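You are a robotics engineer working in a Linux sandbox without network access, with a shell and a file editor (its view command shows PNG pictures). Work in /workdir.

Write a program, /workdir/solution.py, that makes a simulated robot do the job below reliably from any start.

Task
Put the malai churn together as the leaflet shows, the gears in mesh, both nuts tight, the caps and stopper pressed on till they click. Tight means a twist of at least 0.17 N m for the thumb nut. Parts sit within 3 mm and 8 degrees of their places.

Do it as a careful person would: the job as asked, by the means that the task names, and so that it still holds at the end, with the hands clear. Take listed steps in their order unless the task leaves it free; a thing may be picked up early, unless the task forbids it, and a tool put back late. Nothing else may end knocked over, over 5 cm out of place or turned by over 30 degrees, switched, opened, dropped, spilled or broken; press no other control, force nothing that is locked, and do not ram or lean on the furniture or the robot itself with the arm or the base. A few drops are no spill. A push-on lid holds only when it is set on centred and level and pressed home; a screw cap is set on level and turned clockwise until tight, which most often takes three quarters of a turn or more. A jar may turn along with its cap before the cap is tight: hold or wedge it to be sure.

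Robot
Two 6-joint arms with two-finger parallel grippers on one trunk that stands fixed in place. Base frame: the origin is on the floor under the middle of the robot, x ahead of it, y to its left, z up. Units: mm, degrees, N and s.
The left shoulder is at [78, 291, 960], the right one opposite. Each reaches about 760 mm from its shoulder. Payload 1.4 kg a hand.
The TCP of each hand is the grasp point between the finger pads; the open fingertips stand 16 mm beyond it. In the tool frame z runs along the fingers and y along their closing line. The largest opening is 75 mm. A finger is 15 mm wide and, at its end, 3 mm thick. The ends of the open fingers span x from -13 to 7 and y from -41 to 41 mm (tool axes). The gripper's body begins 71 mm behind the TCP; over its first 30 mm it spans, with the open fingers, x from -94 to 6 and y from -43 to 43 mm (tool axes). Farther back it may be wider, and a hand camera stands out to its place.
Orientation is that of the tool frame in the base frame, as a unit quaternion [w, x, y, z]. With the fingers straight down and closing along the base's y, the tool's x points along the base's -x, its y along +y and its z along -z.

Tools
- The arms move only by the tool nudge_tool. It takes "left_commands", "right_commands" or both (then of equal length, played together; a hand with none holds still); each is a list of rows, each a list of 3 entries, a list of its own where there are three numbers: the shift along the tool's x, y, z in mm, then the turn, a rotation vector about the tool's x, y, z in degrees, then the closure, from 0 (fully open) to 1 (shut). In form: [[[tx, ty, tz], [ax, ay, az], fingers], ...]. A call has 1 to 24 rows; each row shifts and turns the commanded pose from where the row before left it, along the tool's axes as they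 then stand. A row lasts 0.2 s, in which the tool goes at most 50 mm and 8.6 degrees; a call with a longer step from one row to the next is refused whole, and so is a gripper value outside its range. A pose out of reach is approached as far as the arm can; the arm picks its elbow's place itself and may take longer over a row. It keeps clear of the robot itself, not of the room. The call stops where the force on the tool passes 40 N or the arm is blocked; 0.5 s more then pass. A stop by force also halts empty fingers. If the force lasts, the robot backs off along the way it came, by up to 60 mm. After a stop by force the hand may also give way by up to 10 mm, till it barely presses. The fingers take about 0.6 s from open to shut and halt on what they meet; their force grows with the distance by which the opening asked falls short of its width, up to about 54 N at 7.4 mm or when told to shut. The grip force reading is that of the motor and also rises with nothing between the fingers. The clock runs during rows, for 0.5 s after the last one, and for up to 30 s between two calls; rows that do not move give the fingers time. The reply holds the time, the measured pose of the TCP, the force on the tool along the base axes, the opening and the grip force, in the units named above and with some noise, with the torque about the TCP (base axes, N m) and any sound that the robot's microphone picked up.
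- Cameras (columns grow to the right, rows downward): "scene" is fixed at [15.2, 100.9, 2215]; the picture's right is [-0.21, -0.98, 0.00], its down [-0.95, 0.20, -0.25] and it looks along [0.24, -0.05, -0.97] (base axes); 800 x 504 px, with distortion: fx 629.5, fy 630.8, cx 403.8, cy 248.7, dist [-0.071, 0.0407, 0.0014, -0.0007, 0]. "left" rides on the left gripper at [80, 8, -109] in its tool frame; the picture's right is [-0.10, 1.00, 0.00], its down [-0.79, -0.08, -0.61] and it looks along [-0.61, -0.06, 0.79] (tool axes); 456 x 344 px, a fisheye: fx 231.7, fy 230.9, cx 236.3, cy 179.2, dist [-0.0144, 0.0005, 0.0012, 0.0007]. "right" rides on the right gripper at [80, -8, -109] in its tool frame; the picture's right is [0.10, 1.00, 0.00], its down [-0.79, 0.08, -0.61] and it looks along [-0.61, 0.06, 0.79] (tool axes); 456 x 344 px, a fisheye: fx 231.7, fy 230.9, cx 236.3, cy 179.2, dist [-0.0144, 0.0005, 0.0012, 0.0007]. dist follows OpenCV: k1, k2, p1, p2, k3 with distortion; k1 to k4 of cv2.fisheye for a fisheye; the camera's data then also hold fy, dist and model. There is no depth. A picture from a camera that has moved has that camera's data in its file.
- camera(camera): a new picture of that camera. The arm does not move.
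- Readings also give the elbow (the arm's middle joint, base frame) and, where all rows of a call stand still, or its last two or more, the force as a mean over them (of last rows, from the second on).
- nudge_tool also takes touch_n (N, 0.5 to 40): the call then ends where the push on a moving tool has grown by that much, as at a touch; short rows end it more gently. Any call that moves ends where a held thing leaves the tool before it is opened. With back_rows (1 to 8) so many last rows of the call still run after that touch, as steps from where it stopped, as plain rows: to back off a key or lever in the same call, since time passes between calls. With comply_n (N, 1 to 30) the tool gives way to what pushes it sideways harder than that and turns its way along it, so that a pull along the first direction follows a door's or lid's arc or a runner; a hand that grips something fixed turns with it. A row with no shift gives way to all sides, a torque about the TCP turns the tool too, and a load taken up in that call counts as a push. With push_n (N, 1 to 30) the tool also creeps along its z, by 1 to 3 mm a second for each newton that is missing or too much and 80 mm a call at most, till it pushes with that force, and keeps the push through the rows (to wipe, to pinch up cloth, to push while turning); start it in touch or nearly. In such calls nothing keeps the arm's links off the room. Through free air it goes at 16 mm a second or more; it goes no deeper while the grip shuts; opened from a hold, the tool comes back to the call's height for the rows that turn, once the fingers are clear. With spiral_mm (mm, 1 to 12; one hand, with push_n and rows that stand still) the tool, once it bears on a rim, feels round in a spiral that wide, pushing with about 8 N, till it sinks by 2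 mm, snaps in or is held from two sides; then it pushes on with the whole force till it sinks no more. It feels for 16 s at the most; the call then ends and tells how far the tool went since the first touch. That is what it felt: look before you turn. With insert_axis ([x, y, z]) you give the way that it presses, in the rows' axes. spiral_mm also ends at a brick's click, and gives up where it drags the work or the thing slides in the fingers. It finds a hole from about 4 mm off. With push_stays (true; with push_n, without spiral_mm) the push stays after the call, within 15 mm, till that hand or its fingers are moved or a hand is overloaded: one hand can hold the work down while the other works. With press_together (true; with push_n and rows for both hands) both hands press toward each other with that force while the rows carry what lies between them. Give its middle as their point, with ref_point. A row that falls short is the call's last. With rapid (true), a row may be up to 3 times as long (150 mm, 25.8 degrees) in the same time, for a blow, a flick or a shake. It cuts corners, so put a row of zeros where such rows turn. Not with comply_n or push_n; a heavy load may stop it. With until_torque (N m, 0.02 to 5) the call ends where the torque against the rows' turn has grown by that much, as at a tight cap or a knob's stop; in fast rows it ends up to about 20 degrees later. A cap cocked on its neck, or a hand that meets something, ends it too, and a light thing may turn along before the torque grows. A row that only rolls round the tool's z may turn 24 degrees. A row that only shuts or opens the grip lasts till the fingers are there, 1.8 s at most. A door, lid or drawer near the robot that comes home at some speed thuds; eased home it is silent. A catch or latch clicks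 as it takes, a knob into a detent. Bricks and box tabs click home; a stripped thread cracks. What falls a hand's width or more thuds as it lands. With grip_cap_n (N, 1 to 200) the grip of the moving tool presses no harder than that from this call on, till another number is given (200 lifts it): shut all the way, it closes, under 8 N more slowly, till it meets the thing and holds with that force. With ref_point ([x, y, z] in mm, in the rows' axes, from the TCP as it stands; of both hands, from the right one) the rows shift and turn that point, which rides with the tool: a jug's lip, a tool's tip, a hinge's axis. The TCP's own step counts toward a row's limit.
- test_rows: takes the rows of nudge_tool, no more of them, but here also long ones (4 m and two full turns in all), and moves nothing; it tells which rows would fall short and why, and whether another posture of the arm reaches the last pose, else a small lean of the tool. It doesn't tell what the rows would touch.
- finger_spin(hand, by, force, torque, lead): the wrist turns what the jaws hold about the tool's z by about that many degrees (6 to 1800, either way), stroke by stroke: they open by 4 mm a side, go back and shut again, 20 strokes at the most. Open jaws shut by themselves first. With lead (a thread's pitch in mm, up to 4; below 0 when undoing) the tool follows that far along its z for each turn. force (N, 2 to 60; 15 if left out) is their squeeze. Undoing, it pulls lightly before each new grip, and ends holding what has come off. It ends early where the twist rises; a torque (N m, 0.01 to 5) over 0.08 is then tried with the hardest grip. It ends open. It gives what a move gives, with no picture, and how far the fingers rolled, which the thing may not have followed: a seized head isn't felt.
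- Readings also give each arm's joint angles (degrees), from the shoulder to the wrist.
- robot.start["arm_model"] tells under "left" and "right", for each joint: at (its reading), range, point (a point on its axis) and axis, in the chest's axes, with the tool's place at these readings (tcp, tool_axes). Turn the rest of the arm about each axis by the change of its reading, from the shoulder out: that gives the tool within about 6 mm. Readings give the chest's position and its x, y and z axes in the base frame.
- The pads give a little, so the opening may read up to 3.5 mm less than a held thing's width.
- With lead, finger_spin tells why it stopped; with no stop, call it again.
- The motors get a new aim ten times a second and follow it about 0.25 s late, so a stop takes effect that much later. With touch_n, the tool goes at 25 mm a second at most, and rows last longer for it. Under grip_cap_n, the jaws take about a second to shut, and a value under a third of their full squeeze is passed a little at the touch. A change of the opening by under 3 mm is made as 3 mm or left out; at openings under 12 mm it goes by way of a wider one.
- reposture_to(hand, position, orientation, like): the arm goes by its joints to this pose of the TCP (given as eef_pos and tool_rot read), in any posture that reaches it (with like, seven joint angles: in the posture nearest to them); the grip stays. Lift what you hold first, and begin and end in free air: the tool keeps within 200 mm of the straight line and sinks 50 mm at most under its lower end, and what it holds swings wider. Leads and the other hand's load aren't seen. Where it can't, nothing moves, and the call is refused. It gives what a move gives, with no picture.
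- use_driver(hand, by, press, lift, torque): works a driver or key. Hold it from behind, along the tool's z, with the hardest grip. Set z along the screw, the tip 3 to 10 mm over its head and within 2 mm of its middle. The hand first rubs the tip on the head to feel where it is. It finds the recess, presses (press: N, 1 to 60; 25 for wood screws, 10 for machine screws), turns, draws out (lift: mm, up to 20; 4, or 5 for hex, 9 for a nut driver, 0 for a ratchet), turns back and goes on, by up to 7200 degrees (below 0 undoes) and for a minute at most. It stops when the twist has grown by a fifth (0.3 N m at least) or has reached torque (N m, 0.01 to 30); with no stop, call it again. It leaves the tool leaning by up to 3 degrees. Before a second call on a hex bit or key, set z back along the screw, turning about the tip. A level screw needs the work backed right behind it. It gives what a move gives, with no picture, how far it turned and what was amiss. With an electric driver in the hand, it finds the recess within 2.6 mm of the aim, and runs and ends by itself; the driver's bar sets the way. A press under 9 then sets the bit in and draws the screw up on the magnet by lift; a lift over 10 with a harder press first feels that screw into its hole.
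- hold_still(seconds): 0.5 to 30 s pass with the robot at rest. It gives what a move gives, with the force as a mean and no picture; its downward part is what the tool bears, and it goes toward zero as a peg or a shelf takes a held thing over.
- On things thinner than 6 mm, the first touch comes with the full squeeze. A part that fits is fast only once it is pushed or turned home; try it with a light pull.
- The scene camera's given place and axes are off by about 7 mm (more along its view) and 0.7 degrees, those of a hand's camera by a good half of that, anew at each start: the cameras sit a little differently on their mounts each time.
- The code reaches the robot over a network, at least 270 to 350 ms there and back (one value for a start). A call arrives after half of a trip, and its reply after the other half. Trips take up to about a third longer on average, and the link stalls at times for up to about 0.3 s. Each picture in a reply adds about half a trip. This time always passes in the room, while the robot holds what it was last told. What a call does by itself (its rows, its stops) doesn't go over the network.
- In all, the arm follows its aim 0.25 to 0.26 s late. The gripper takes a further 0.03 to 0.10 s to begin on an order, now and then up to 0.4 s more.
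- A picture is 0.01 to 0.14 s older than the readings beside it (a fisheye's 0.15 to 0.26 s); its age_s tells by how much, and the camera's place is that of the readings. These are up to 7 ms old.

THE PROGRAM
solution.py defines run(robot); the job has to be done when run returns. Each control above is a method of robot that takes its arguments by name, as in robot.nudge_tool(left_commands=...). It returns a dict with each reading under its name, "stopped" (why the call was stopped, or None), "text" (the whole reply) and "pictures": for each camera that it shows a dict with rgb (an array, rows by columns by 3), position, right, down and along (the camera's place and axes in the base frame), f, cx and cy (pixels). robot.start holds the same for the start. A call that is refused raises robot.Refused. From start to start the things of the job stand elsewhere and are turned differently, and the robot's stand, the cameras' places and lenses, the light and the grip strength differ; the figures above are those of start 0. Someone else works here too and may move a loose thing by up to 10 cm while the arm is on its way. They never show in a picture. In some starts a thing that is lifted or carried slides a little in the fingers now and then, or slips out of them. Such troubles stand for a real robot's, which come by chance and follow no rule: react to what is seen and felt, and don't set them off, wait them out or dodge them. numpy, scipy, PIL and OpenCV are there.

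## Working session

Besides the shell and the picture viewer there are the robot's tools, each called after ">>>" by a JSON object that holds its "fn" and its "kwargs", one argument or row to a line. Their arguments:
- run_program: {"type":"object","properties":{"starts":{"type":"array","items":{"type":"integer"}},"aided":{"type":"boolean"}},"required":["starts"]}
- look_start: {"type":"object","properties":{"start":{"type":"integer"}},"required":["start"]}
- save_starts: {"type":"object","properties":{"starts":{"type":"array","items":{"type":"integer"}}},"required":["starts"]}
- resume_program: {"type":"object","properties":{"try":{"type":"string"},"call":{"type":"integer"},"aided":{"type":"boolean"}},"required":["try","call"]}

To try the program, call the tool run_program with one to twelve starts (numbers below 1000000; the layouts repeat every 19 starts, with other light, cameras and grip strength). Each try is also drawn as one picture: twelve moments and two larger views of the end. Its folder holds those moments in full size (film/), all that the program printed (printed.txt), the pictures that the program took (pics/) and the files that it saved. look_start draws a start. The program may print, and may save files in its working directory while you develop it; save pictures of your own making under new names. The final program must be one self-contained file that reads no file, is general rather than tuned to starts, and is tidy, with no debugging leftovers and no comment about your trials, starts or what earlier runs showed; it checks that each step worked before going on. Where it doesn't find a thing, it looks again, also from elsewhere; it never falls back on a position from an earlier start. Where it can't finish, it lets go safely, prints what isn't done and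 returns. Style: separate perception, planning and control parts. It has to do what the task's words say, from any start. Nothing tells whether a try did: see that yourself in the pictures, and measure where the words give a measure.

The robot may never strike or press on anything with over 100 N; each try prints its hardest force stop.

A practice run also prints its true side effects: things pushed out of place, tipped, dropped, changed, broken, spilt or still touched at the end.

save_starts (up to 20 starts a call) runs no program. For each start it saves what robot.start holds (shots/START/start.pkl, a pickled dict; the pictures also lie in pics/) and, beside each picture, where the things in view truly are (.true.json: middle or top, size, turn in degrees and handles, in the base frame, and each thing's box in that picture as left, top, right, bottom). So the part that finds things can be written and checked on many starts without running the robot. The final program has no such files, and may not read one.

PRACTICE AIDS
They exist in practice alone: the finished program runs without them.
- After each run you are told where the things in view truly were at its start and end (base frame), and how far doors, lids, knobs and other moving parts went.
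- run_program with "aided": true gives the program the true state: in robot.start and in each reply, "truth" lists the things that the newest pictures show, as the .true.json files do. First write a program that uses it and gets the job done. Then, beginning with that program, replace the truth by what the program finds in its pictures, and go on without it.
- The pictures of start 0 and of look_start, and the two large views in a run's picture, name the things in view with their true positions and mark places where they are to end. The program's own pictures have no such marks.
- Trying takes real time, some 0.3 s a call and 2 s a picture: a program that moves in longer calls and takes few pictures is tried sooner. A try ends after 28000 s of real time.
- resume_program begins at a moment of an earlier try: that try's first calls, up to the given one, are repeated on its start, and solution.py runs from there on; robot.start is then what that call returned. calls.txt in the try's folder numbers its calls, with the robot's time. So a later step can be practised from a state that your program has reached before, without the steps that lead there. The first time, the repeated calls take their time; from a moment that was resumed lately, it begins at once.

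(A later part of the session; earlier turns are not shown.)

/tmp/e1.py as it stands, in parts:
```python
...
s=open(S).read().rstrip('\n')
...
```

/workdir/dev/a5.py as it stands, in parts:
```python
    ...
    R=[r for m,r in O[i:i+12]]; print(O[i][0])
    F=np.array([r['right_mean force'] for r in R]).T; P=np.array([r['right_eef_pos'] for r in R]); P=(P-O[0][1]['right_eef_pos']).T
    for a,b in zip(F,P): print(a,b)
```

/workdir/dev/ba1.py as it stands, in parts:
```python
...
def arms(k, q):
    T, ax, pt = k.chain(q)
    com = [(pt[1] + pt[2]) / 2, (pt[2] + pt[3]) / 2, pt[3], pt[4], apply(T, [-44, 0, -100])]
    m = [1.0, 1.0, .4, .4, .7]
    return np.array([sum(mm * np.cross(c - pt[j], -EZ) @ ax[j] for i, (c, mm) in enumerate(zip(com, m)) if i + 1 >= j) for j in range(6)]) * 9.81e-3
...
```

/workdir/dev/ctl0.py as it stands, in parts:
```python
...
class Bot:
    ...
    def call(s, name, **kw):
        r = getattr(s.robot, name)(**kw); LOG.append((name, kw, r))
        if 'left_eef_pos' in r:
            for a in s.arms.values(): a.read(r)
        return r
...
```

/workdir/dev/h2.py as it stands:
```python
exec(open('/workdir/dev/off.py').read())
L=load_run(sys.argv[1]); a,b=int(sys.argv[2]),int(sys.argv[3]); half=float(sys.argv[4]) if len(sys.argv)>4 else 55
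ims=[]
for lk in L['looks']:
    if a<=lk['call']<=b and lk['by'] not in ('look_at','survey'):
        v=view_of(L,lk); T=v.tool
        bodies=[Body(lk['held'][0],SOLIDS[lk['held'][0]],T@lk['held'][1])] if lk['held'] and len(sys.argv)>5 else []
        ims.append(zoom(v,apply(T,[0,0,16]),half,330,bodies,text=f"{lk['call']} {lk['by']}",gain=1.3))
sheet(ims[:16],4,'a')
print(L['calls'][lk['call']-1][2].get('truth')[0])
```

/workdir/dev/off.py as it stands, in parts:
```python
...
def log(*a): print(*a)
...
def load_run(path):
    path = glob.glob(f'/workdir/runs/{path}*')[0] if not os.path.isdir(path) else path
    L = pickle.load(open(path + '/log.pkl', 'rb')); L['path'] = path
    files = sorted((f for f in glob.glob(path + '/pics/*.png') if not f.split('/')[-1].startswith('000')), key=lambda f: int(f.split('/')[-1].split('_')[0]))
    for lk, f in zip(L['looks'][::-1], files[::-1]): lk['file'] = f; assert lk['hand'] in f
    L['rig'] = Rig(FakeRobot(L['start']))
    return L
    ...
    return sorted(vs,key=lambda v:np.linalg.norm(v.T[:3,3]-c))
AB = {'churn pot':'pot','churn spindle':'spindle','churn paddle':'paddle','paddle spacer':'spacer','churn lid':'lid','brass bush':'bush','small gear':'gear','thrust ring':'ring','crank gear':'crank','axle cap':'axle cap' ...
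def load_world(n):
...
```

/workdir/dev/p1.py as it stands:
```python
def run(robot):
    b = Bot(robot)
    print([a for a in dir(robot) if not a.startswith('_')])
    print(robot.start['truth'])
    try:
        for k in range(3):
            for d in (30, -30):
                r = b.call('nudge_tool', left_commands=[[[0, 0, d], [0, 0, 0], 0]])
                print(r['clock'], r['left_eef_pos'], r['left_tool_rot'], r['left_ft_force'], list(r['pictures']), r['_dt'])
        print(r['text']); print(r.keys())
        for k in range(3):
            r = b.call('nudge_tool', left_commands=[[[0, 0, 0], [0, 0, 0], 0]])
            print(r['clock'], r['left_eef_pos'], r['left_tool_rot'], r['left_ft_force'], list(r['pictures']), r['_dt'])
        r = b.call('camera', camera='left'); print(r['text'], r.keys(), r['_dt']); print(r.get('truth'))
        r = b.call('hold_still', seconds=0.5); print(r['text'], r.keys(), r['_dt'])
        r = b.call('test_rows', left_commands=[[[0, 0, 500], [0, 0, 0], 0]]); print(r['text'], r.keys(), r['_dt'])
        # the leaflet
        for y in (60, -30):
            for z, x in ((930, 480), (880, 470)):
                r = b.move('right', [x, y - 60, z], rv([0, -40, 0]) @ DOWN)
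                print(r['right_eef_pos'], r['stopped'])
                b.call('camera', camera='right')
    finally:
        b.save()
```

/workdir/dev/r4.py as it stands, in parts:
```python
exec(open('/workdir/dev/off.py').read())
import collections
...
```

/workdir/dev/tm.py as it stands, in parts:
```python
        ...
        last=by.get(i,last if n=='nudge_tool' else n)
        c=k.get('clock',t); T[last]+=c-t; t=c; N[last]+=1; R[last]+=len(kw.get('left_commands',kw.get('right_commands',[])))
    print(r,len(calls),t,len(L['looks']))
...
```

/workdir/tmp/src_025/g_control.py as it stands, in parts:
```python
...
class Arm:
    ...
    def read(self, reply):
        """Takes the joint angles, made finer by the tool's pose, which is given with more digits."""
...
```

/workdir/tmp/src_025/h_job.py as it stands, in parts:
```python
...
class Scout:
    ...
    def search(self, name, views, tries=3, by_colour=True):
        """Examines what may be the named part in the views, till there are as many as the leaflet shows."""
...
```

```bash
cd /workdir; cat dev/seg.sh; dev/seg.sh 025_start7 300 330 "trim\|regained\| held\|pot sought" | cut -c1-170; echo; dev/seg.sh 025_start7 1030 1065 "trim\|regained\|pot \| lid" | cut -c1-170; python3 dev/h2.py 025_start7 1030 1240 30 1 >/dev/null
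```

```text
#!/bin/sh
# seg.sh run from to [egrep -v pattern]
awk -v a=$2 -v b=$3 '{n=substr($1,2)+0} n>=a && n<=b {$2=""; print}' /workdir/runs/$1/log.txt | grep -Ev "${4:-trim}" | sed 's/\.0,/,/g; s/\.0\]/]/g; s/  */ /g; s/^\[//' | cut -c1-170
300 examine lid [419.24 271.01] 0.81 ('lid', 'tilt 0', True, 'TRUE [419, 272, 769] yaw -20 tilt 0 err [ 0.4 -1.1 0.3]') [207, 209, 208]
300 MOUNT left score 17.4 lean 0
303 confirm lid borne 0.75 alike 0.95 [-0.47 -0.03 -0.01 0.26 0.08 -0.08] TRUE [419, 272, 769] yaw -20 tilt 0 err [-0.1 -1.2 0.3]
304 at [-0.58 0.22 4.93 -0.08 0.01 0.18] lean 0 left [ 3. 40. 96. 43. 91. -42.]
306 trim [ 2.47 -0.69] [-0.57 -0.18 0. ] [-0.85 -0.16 0.05] [-0.04 0.04 -0.06] [2.33 1.6 1.2 ]
307 trim [-1.46 -0.23] [ 0.33 -0.1 0. ] [0.38 0.08 0.04] [ 0.01 0.01 -0. ] [2.05 1.62 1.2 ]
309 closed [ 4.66 -2.56 2.74 -0.58 -0.86 -0.14] 9.0 9.8
310 taken 0.20 [-7.75 3.88 -0.03 0.02 0.36 -8.75] off grip [-7.58 3.79 1.77 0.01 0.55 -8.49] TRUE [432, 261, 777] yaw -16 tilt 7 err [-0.4 3.5 -6.4]
312 regained [ 0.02 0.1 0.02 -0.26 -0.02 0.01]
314 held 0.15 [ 0.11 -0. -0.43 0.16 -0.05 0.19] TRUE [313, -5, 924] yaw -35 tilt 7 err [-0.6 3.9 -5.1]
314 pot 0.69 [ 0.92 1.71 -0.37 1.54 -0.71 -0.51] [312.57 -0.02 739.53]
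314 spindle yaw 29.1 top [ 0.09 -0.6 ] [0. 0.] t 0 err [-1.4 -0.5 -0.3]
317 held 0.15 [ 0.15 -0.17 -0.31 0.16 -0.1 0.3 ] TRUE [312, -6, 895] yaw -36 tilt 6 err [ 0.2 3.2 -5. ]
317 pot 0.70 [ 0.94 -0.74 0.3 -0.05 -0.22 -0.06] [313.51 -0.76 739.84]
317 spindle yaw 28.9 top [ 0.09 -0.6 ] [0. 0.] t 0 err [-0.8 -1.1 -0. ]
317 hover gap 5.2 miss [ 1.58 -1.85] turn [ 0.12 -0.32 0.06]
318 trim [ 1.58 -1.85] [-0.51 -0.04 0. ] [-0.47 -0.02 -0.05] [ 0.03 -0.04 0.01] [2. 1.62 1.2 ]
319 held 0.14 [ 0.02 -0.14 -0.01 0.11 -0.09 0.13] TRUE [314, -7, 895] yaw -36 tilt 6 err [-0.6 2.6 -4.9]
319 pot 0.70 [ 0.22 -0.26 -0.04 -0.01 -0.09 -0.01] [313.73 -1.02 739.8 ]
319 spindle yaw 28.8 top [ 0.08 -0.6 ] [0. 0.] t 0 err [-0.6 -1.4 -0.1]
319 hover gap 5.3 miss [ 0.38 -0.32] turn [ 0.6 -0.15 0.27]
320 dip to 4.4 of 5.0 [-3.2 4.4 1.1]
321 dip to 4.3 of 5.0 [-1.2 1.1 3.4]
322 dip to 4.3 of 5.0 [-1.7 3. 3.8]
323 dip to 4.3 of 5.0 [-2.7 3.4 3.3]
325 wiggled to 4.6 of 5.0 [-2.1 3.6 4.1]
326 wiggled to 4.7 of 5.0 [-3.5 4.4 3.5]
330 held 0.15 [ 0.03 -0.14 -0.2 0.09 -0.14 0.21] TRUE [313, -7, 921] yaw -35 tilt 6 err [-0.9 3.4 -4.2]
330 pot 0.71 [-0.54 0.84 -0.12 0.13 0.17 0.03] [313.19 -0.17 739.68]
330 spindle yaw 28.7 top [ 0.09 -0.6 ] [0. 0.] t 3 err [ 2. -1.7 -0.2]

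1030 trim [-1.09 -0.1 ] [ 0.17 -0.21 0.01] [ 0.21 -0.2 0.01] [ 0.06 -0.05 0.03] [1.55 1.68 1. ]
1031 held 0.43 [ 0.03 -0.01 -0.13 -0.01 0.02 -0.16] TRUE [314, 1, 879] yaw 113 tilt 1 err [-0.7 0.3 1.5]
1031 pot 0.62 [-0.21 0.41 0.1 0.03 -0.03 0.04] [314.34 2.3 739.59]
1031 lid [ 0.5 -3.3 85.25 0.09 0.12 -1.19]
1031 spindle yaw 31.7 top [-0.18 0.28] [0. 0.] t 0 err [ 2.4 3.9 -0.3]
1031 hover gap 5.5 miss [-0. 0.89] turn [-0.53 0.22 -0.54]
1032 trim [-0. 0.89] [-0.14 -0.18 0.01] [-0.09 -0.07 -0.02] [-0.13 -0.02 -0.01] [1.51 1.69 1. ]
1033 trim [-0.88 0.94] [-0.02 -0.38 0.02] [-0.03 -0.52 0.01] [0.08 0.03 0. ] [1.56 1.8 1. ]
1034 trim [ 0.8 -0.6] [-0.02 0.29 -0.01] [0.02 0.34 0.01] [ 0.06 -0.01 0. ] [1.56 1.65 1. ]
1035 held 0.43 [ 0.08 -0.06 -0.18 0.08 0.12 0.21] TRUE [313, 2, 879] yaw 113 tilt 1 err [-0.1 0.2 1.7]
1035 pot 0.62 [ 0.37 -0.58 -0.16 -0.28 0.16 0.09] [314.71 1.72 739.44]
1035 lid [ 0.45 -3.4 85.24 0.04 0.13 -1.19]
1035 spindle yaw 31.7 top [-0.19 0.27] [0. 0.] t 0 err [ 3. 3.6 -0.4]
1035 hover gap 5.8 miss [1.16 0.11] turn [-0.93 0.19 -0.31]
1036 trim [1.16 0.11] [-0.19 0.23 -0.01] [-0.31 -0.04 -0.02] [-0.17 -0.02 -0. ] [1.56 1.61 1. ]
1037 trim [-0.65 -0.33] [ 0.15 -0.07 0. ] [0.08 0.02 0. ] [ 0.08 0. -0.02] [1.43 1.86 1. ]
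1038 held 0.43 [ 0.08 -0.02 0.04 0.06 0.13 0.2 ] TRUE [314, 3, 879] yaw 113 tilt 1 err [ 0.1 -0.4 1.7]
1038 pot 0.62 [ 0.34 0.2 0.06 0.17 -0.04 -0.09] [315.05 1.92 739.5 ]
1038 lid [ 0.41 -3.48 85.24 0. 0.15 -1.19]
1038 spindle yaw 31.7 top [-0.18 0.34] [0. 0.] t 0 err [ 3.3 3.6 -0.4]
1038 hover gap 5.8 miss [ 0.23 -0.5 ] turn [-0.88 0.24 -0.05]
1039 dip to -1.2 of 5.0 [-2.6 -2.7 4.2]
1040 dip to -1.1 of 5.0 [-3.6 -3.4 4.6]
1041 dip to -0.9 of 5.0 [-4.1 -4.1 5.5]
1042 dip to -0.5 of 5.0 [-4.4 -4.4 7.8]
1044 wiggled to -0.6 of 5.0 [-3.4 -3.3 7.5]
1045 wiggled to -0.6 of 5.0 [-2.6 -2.1 7.3]
1048 regained [ 0.04 0.1 0.03 -0.13 -0.1 -0.09]
1050 held 0.46 [ 0.04 -0.05 -0.03 0.05 0.05 -0.26] TRUE [314, 1, 906] yaw 112 tilt 1 err [-0.4 -0.2 2.4]
1050 pot 0.67 [-0.83 -0.28 0.19 -0.1 0.08 -0.05] [314.22 1.64 739.69]
1050 lid [ 0.38 -3.55 85.24 -0. 0.14 -1.15]
1050 spindle yaw 31.6 top [-0.11 0.14] [0. 0.] t 1 err [ 1.6 3.4 -0.2]
1053 held 0.47 [-0.01 0.08 0.01 -0.01 -0.08 0.34] TRUE [313, 1, 880] yaw 112 tilt 1 err [-0.9 -0.2 0.8]
1053 pot 0.62 [ 0.03 0.54 -0.54 0.11 -0.17 -0.12] [314.25 2.18 739.15]
1053 lid [ 0.34 -3.64 85.22 -0.01 0.14 -1.11]
1053 spindle yaw 31.4 top [-0.17 0.22] [0. 0.] t 1 err [ 1.4 3.8 -0.7]
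1053 hover gap 6.2 miss [1.4 1.71] turn [ 0.27 -0.24 -0.07]
1054 trim [1.4 1.71] [-0.47 -0.04 0. ] [-0.65 0.11 -0.01] [ 0.09 -0.01 -0.02] [1.49 1.86 1. ]
1055 trim [-0.5 -0.72] [ 0.19 0.04 -0. ] [ 0.17 -0.03 0.03] [-0.12 -0.01 0.01] [1.32 1.86 1. ]
1056 held 0.45 [ 0.03 0. -0.12 0.03 0.07 -0.05] TRUE [314, 2, 879] yaw 112 tilt 0 err [-0.1 0.2 1.7]
1056 pot 0.66 [ 0.38 -0.19 0.15 0.02 0.03 0.06] [314.64 1.99 739.3 ]
1056 lid [ 0.31 -3.73 85.2 -0.04 0.16 -1.08]
1056 spindle yaw 31.0 top [-0.21 0.29] [0. 0.] t 1 err [ 1.8 3.7 -0.6]
1056 hover gap 5.9 miss [-0.07 0.08] turn [ 0.02 0.13 -0.38]
1057 dip to -1.1 of 5.0 [-6.1 -5.7 3.7]
1058 dip to -1.1 of 5.0 [-4. -2.9 6.4]
1059 dip to -0.9 of 5.0 [-5.2 -4.8 5.4]
1060 dip to -1.0 of 5.0 [-5. -4.9 7.7]
1062 wiggled to -1.0 of 5.0 [-3.4 -2.9 6.1]
1063 wiggled to -0.9 of 5.0 [-2.3 -2.1 6.7]
```

View /workdir/tmp/a.png

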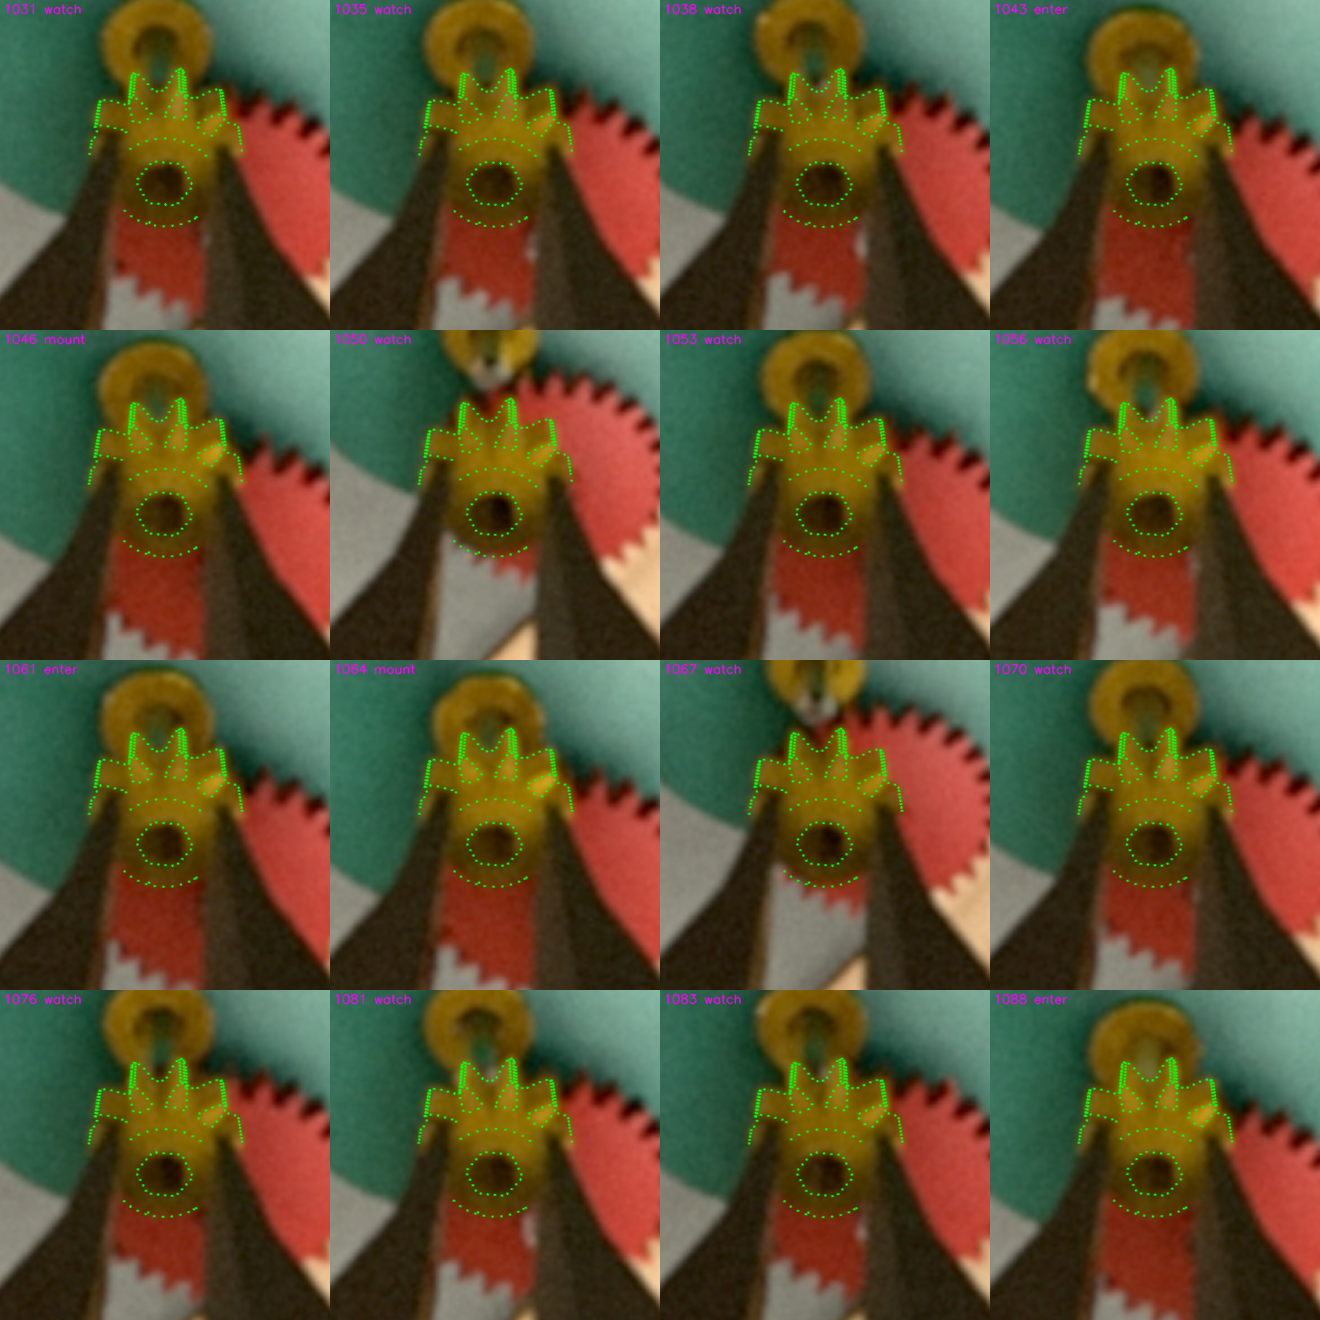

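```bash
cd /workdir; cat > dev/q1.py <<'EOF'
exec(open('/workdir/dev/off.py').read())
import re, collections
L=load_run('025_start7')
for c in range(303,312):
    n,kw,r=L['calls'][c-1]; t=[t for t in r.get('truth') or [] if t['name']=='churn lid']
    print(c,n,r.get('left_eef_pos'),r.get('left_width'),r.get('left_ft_force'),t and (t[0]['centre'],t[0]['yaw'],t[0].get('tilt')),r.get('heard'))
for run,c in (('025_start0',721),('025_start2',799),('025_start6',545)):
    L=load_run(run)
    for k in (c-2,c-1,c):
        n,kw,r=L['calls'][k-1]
        if 'reach' in r.get('text',''): print(run,k,n,len(kw.get('right_commands',[])),r['text'][:200].replace('\n',' '),r['right_joint angles'],[s['by'] for s in L['sends'] if s['call']==k-1],[s['aims'][[0,-1]] for s in L['sends'] if s['call']==k-1])
S=collections.defaultdict(list)
for f in glob.glob('/workdir/runs/025_*/log.txt'):
    name=None
    for l in open(f):
        m=re.search(r'confirm ([a-z ]+) borne',l)
        if m: name=m[1]
        m=re.search(r' held (0\.\d+) .*err \[(.*)\]',l)
        if m: S[name].append((float(m[1]),np.linalg.norm(np.array(m[2].split(),float))))
for k,v in S.items():
    v=np.array(v); print(k,len(v),'borne',np.quantile(v[:,0],[0,.03,.1,.5]),'bad:',v[v[:,1]>4.5][:,0].round(2)[:14])
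print(L['rig'].arms[1].kin.limits.T)
EOF
python3 dev/q1.py
```

```text
303 camera None None None ([419.0, 272.0, 769.0], -20.0, 0) None
304 nudge_tool [431.6, 312.6, 784.8] 22.0 [0.0, 0.5, 2.8] ([419.0, 272.0, 769.0], -20.0, 0) None
305 nudge_tool [431.5, 312.5, 785.3] 22.0 [-0.2, 0.0, 0.1] ([419.0, 272.0, 769.0], -20.0, 0) None
306 nudge_tool [435.0, 312.1, 784.8] 22.0 [-1.5, -0.5, -0.5] ([419.0, 272.0, 769.0], -20.0, 0) None
307 nudge_tool [433.7, 312.3, 784.9] 22.0 [-3.0, 0.8, 0.0] ([419.0, 272.0, 769.0], -20.0, 0) None
308 nudge_tool [432.2, 312.5, 781.7] 22.0 [-3.5, -0.4, 2.0] ([419.0, 272.0, 769.0], -20.0, 0) None
309 nudge_tool [436.1, 310.1, 782.7] 9.0 [-2.4, 0.2, 3.3] ([432.0, 261.0, 777.0], -16.0, 7) None
310 camera None None None ([432.0, 261.0, 777.0], -16.0, 7) None
311 nudge_tool [435.1, 311.0, 817.7] 9.0 [-0.9, 0.2, -4.5] ([431.0, 261.0, 810.0], -16.0, 7) None
pot 11 borne [0.27 0.33 0.46 0.54] bad: [0.27]
spindle 42 borne [0.46 0.46 0.49 0.55] bad: []
paddle 84 borne [0.34 0.52 0.53 0.62] bad: [0.34]
spacer 37 borne [0.43 0.44 0.46 0.57] bad: []
lid 85 borne [0.14 0.14 0.15 0.65] bad: [0.15 0.15 0.14 0.15 0.15 0.14 0.16 0.14 0.16 0.16 0.14 0.14]
ring 30 borne [0.47 0.47 0.48 0.56] bad: []
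bush 71 borne [0.18 0.2  0.22 0.44] bad: [0.43 0.48]
stopper 40 borne [0.24 0.25 0.27 0.41] bad: [0.67 0.72]
nut 76 borne [0.31 0.33 0.34 0.41] bad: []
crank 38 borne [0.55 0.56 0.58 0.62] bad: []
gear 58 borne [0.39 0.42 0.43 0.54] bad: []
spindle cap 31 borne [0.26 0.27 0.31 0.45] bad: []
axle cap 33 borne [0.12 0.16 0.19 0.26] bad: []
[[-148.  -88.    2.  -88.    2. -118.]
 [ 173.  118.  175.   88.  178.  118.]]
```

```bash
cd /workdir; cat > dev/q2.py <<'EOF'
exec(open('/workdir/dev/off.py').read())
for run,c in (('025_start0',721),('025_start2',799),('025_start6',545)):
    L=load_run(run); s=[s for s in L['sends'] if s['call']<c][-1]; kin=L['rig'].arms[1].kin
    print(run,s['call'],s['by'],len(s['aims']),s['aim0'],s['aims'][-1],s['r1'])
    for k in range(s['call'],c): n,kw,r=L['calls'][k]; print('   ',n,r['right_eef_pos'],r['right_joint angles'],r['clock'],r.get('text','')[:150].replace('\n',' '))
    os.system(f"grep -E '^{c-1}\\b' {L['path']}/calls.txt | cut -c1-300")
EOF
python3 dev/q2.py; dev/seg.sh 025_start0 670 680 | cut -c1-150;  dev/seg.sh 025_start6 535 546 | cut -c1-150
```

```text
720 1379.9 s nudge_tool
798 1484.8 s nudge_tool
544 990.3 s nudge_tool
025_start0 719 open_to 1 [30.31 37.12 74.95 66.75 90.64 83.88] [30.31 37.12 74.95 66.75 90.64 83.88] [29.73 39.33 74.1  68.07 89.2  82.8 ]
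    nudge_tool [405.4, -49.7, 882.3] [29.7, 39.3, 0.0, 74.1, 68.1, 89.2, 82.8] 1379.9 
    reposture_to [405.6, -49.7, 882.4] [29.7, 39.3, 0.0, 74.1, 68.1, 89.2, 82.8] 1380.9 clock: 1380.9 left_eef_pos: [254.0, 333.5, 997.8] left_tool_rot: [-0.016, -0.085, 0.996, -0.009] left_ft_force: [-0.3, 0.6, -0.2] left_wrist_torque: [
025_start2 797 open_to 1 [38.28 44.41 61.79 71.43 90.64  0.78] [38.28 44.41 61.79 71.43 90.64  0.78] [38.84 46.76 60.59 73.   91.81 -0.12]
    nudge_tool [389.2, -41.4, 884.9] [38.9, 46.8, 0.0, 60.6, 73.0, 91.8, -0.1] 1484.8 
    reposture_to [389.4, -41.7, 885.1] [38.8, 46.8, 0.0, 60.6, 73.0, 91.8, -0.1] 1485.9 clock: 1485.9 left_eef_pos: [254.2, 331.8, 997.2] left_tool_rot: [-0.014, -0.101, 0.995, -0.009] left_ft_force: [-1.1, -0.6, 0.2] left_wrist_torque: [
025_start6 543 press 9 [ 64.9   43.98  80.72  57.68 107.93 -79.75] [ 64.73  52.91  85.47  52.44  78.79 -79.63] [ 63.84  43.3   80.58  58.18 106.78 -79.7 ]
    nudge_tool [321.8, 40.7, 837.6] [64.2, 43.8, 0.0, 81.1, 57.6, 105.8, -79.7] 990.3 
    reposture_to [326.4, 39.5, 845.0] [63.8, 43.3, 0.0, 80.6, 58.2, 106.8, -79.7] 991.5 clock: 991.5 left_eef_pos: [252.3, 340.4, 997.8] left_tool_rot: [-0.015, -0.088, 0.996, 0.009] left_ft_force: [1.2, 0.8, -0.3] left_wrist_torque: [0.0
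672 regained [-0.06 0.05 -0.11 0.06 -0.07 -0.02]
674 pot 0.62 [ 0.75 -1.75 0.15 -0.69 -0.3 -0.41] [358.25 8.08 739.54]
674 lid [-0.58 1.29 85.67 0.14 -0.09 -0.62]
674 spindle yaw -154.0 top [-0.06 -0.31] [0. 0.] t 0 err [-1. -0.1 -0.3]
674 SCREWED True TRUE [312, 64, 838] yaw 15 tilt 0 err [-1.2 0.2 0.4]
674 ===== nut ck_674 rss 289 wall 2315
674 MOUNT right score 17.3 lean 0
678 confirm nut borne 0.19 alike 0.06 [-0.85 -7.6 -0.03 -0.02 -0.02 0. ] TRUE [482, -282, 757] yaw -160 tilt 0 err [-87.9 6.3 0.6]
678 TROUBLE the nut is not where it was ck_678 rss 289
535 held 0.68 [-0.26 0.01 0.3 -0.04 -0.22 -0.02] TRUE [337, 34, 846] yaw 163 tilt 1 err [-2.1 0.4 -3.6]
535 pot 0.64 [-0.05 0.36 -0.08 0.11 0.09 -0.05] [314.99 3.28 740.43]
535 lid [-0.2 -0.39 85.17 -0.31 0.29 -0.02]
535 spindle yaw -152.7 top [0.76 0.37] [0. 0.] t 0 err [-1.7 -0.5 0.6]
535 hover gap 2.6 miss [0.3 0. ] turn [-0.6 -1.55 0.6 ]
536 dip to 2.4 of 3.5 [-1.8 -2.6 1.9]
537 dip to 8.3 of 3.5 [-1.8 -6.1 0.6]
537 DOWN [-1.13 -1.08 -2.32 -0.5 1.96 -0.65] [-1.8 -6.1 0.6]
538 press 8 [ 1.9 3.1 11.5] [333.97 35.11 850.62] 27.0 25.2
539 PRESSED -3.0 [0.6 0.3 1.3]
540 press 14 [ 0.7 0.2 18.8] [336.1 34.73 851.87] 27.6 25.2
541 PRESSED -3.0 [-0.6 0.2 2.9]
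542 press 20 [ 2.6 -0.5 25.6] [337.34 33.27 852.23] 26.4 25.2
543 PRESSED -2.9 [-0.3 -2.3 0.8]
545 regained [-0.31 -0.54 -0.51 0.65 0.95 0.01]
545 TROUBLE the right arm fell short: out of reach ck_545 rss 282
```

```bash
cd /workdir; dev/seg.sh 025_start6 520 531 "trim|regained|pot |  lid|lid \[|spindle" | cut -c1-150; echo; dev/seg.sh 025_start6 546 625 "trim|regained|pot |lid \[|spindle|hover|held" | cut -c1-150; python3 dev/h2.py 025_start6 525 600 35 1 >/dev/null
```

```text
522 closed [-1.11 -0.48 -1.97 0.44 -0.31 -0.12] 25.2 26.0
523 taken 0.47 [-1.13 0.3 -0.35 -0.09 -1.06 -0.05] off grip [-1.24 0.24 -2.46 0.21 -0.61 -0.02] TRUE [367, -479, 748] yaw 33 tilt 0 err [-0.7 -0.3 -0.
528 held 0.51 [-0.59 0.25 1.18 -0.07 -0.32 -0.03] TRUE [335, 35, 886] yaw 163 tilt 1 err [-1.9 -0.1 -1.9]
531 held 0.65 [-0.61 0.11 1.03 -0.05 -0.27 -0.03] TRUE [338, 34, 847] yaw 163 tilt 2 err [-2.3 -1. -3.2]
531 hover gap 4.3 miss [-0.43 1.08] turn [-0.11 -0.66 0.53]

553 put high -1.2 [ 2.81 -0.76 -1.08 -0.07 -0.46 0.05] lean 27 [-6.3 3.4 3.7]
562 examine stopper [ 368.64 -480.93] 0.58 ('stopper', 'tilt 0', True, 'TRUE [369, -481, 748] yaw 31 tilt 0 err [ 0.1 -1.3 -0.3]') [222, 223]
562 MOUNT right score 7.4 lean 26
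567 confirm stopper borne 0.65 alike 0.89 [-1.83 1.71 -0.15 -0.01 -0.01 -0. ] TRUE [369, -481, 748] yaw 31 tilt 0 err [-1.7 0.4 -0.5]
568 at [-0.18 0.91 2.51 0.28 0.32 0.26] lean 26 right [-19. 55. 83. 59. 105. -45.]
574 closed [-0.24 -0.29 1.56 -0.09 0.36 0.34] 24.4 26.0
575 taken 0.50 [-0.63 0.3 -0.16 -0.14 -0.9 -0.07] off grip [-1.71 0.29 1.34 -0.23 -1.2 0.28] TRUE [368, -480, 748] yaw 31 tilt 0 err [-0.5 -0.3 -0.8]
601 dip to 5.6 of 3.5 [-1.7 -4.9 0.7]
601 DOWN [-1.15 -2.21 0.41 -0.49 1.01 0.17] [-1.7 -4.9 0.7]
602 press 8 [ 2.2 -0.8 9.9] [331.6 36.6 853.53] 26.8 24.4
603 PRESSED -5.4 [-0.2 -1.1 1.6]
604 !! None snap
604 press 14 [ 1.5 0. 18.8] [334.47 35.88 854.21] 27.0 24.4
605 PRESSED -6.8 [1.3 3.7 1.3]
609 CHECK stopper 1 0.61 0.63 [-0.12 -0. ] [ 1.47 0.6 -0.79 -0.22 -7.08 -0.02] TRUE [335, 34, 833] yaw 148 tilt 0 err [ 0.1 -0.9 0.5]
609 PLACED stopper TRUE [335, 34, 833] yaw 148 tilt 0 err [ 0.1 -0.9 0.5]
609 ===== nut ck_609 rss 282 wall 1817
609 MOUNT right score 19.9 lean 0
614 confirm nut borne 0.51 alike 0.79 [ 0.08 -0.13 0.08 -0. -0.01 -0. ] TRUE [469, -297, 757] yaw 40 tilt 0 err [-0.2 -0.6 0.9]
615 at [ 0.9 0.21 3.38 0.25 -0.13 -0.07] lean 0 right [-1. 50. 81. 47. 86. -1.]
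619 closed [ 0.11 0.27 1.8 0.12 0.06 -0.08] 23.7 25.1
620 taken 0.32 [-0.63 -0. -0.13 -0.08 -0.17 -0. ] off grip [-0.2 -0.03 2.3 0.11 -0.13 -0.1 ] TRUE [469, -296, 758] yaw 40 tilt 0 err [ 0.1 -1.3 -0.6]
```

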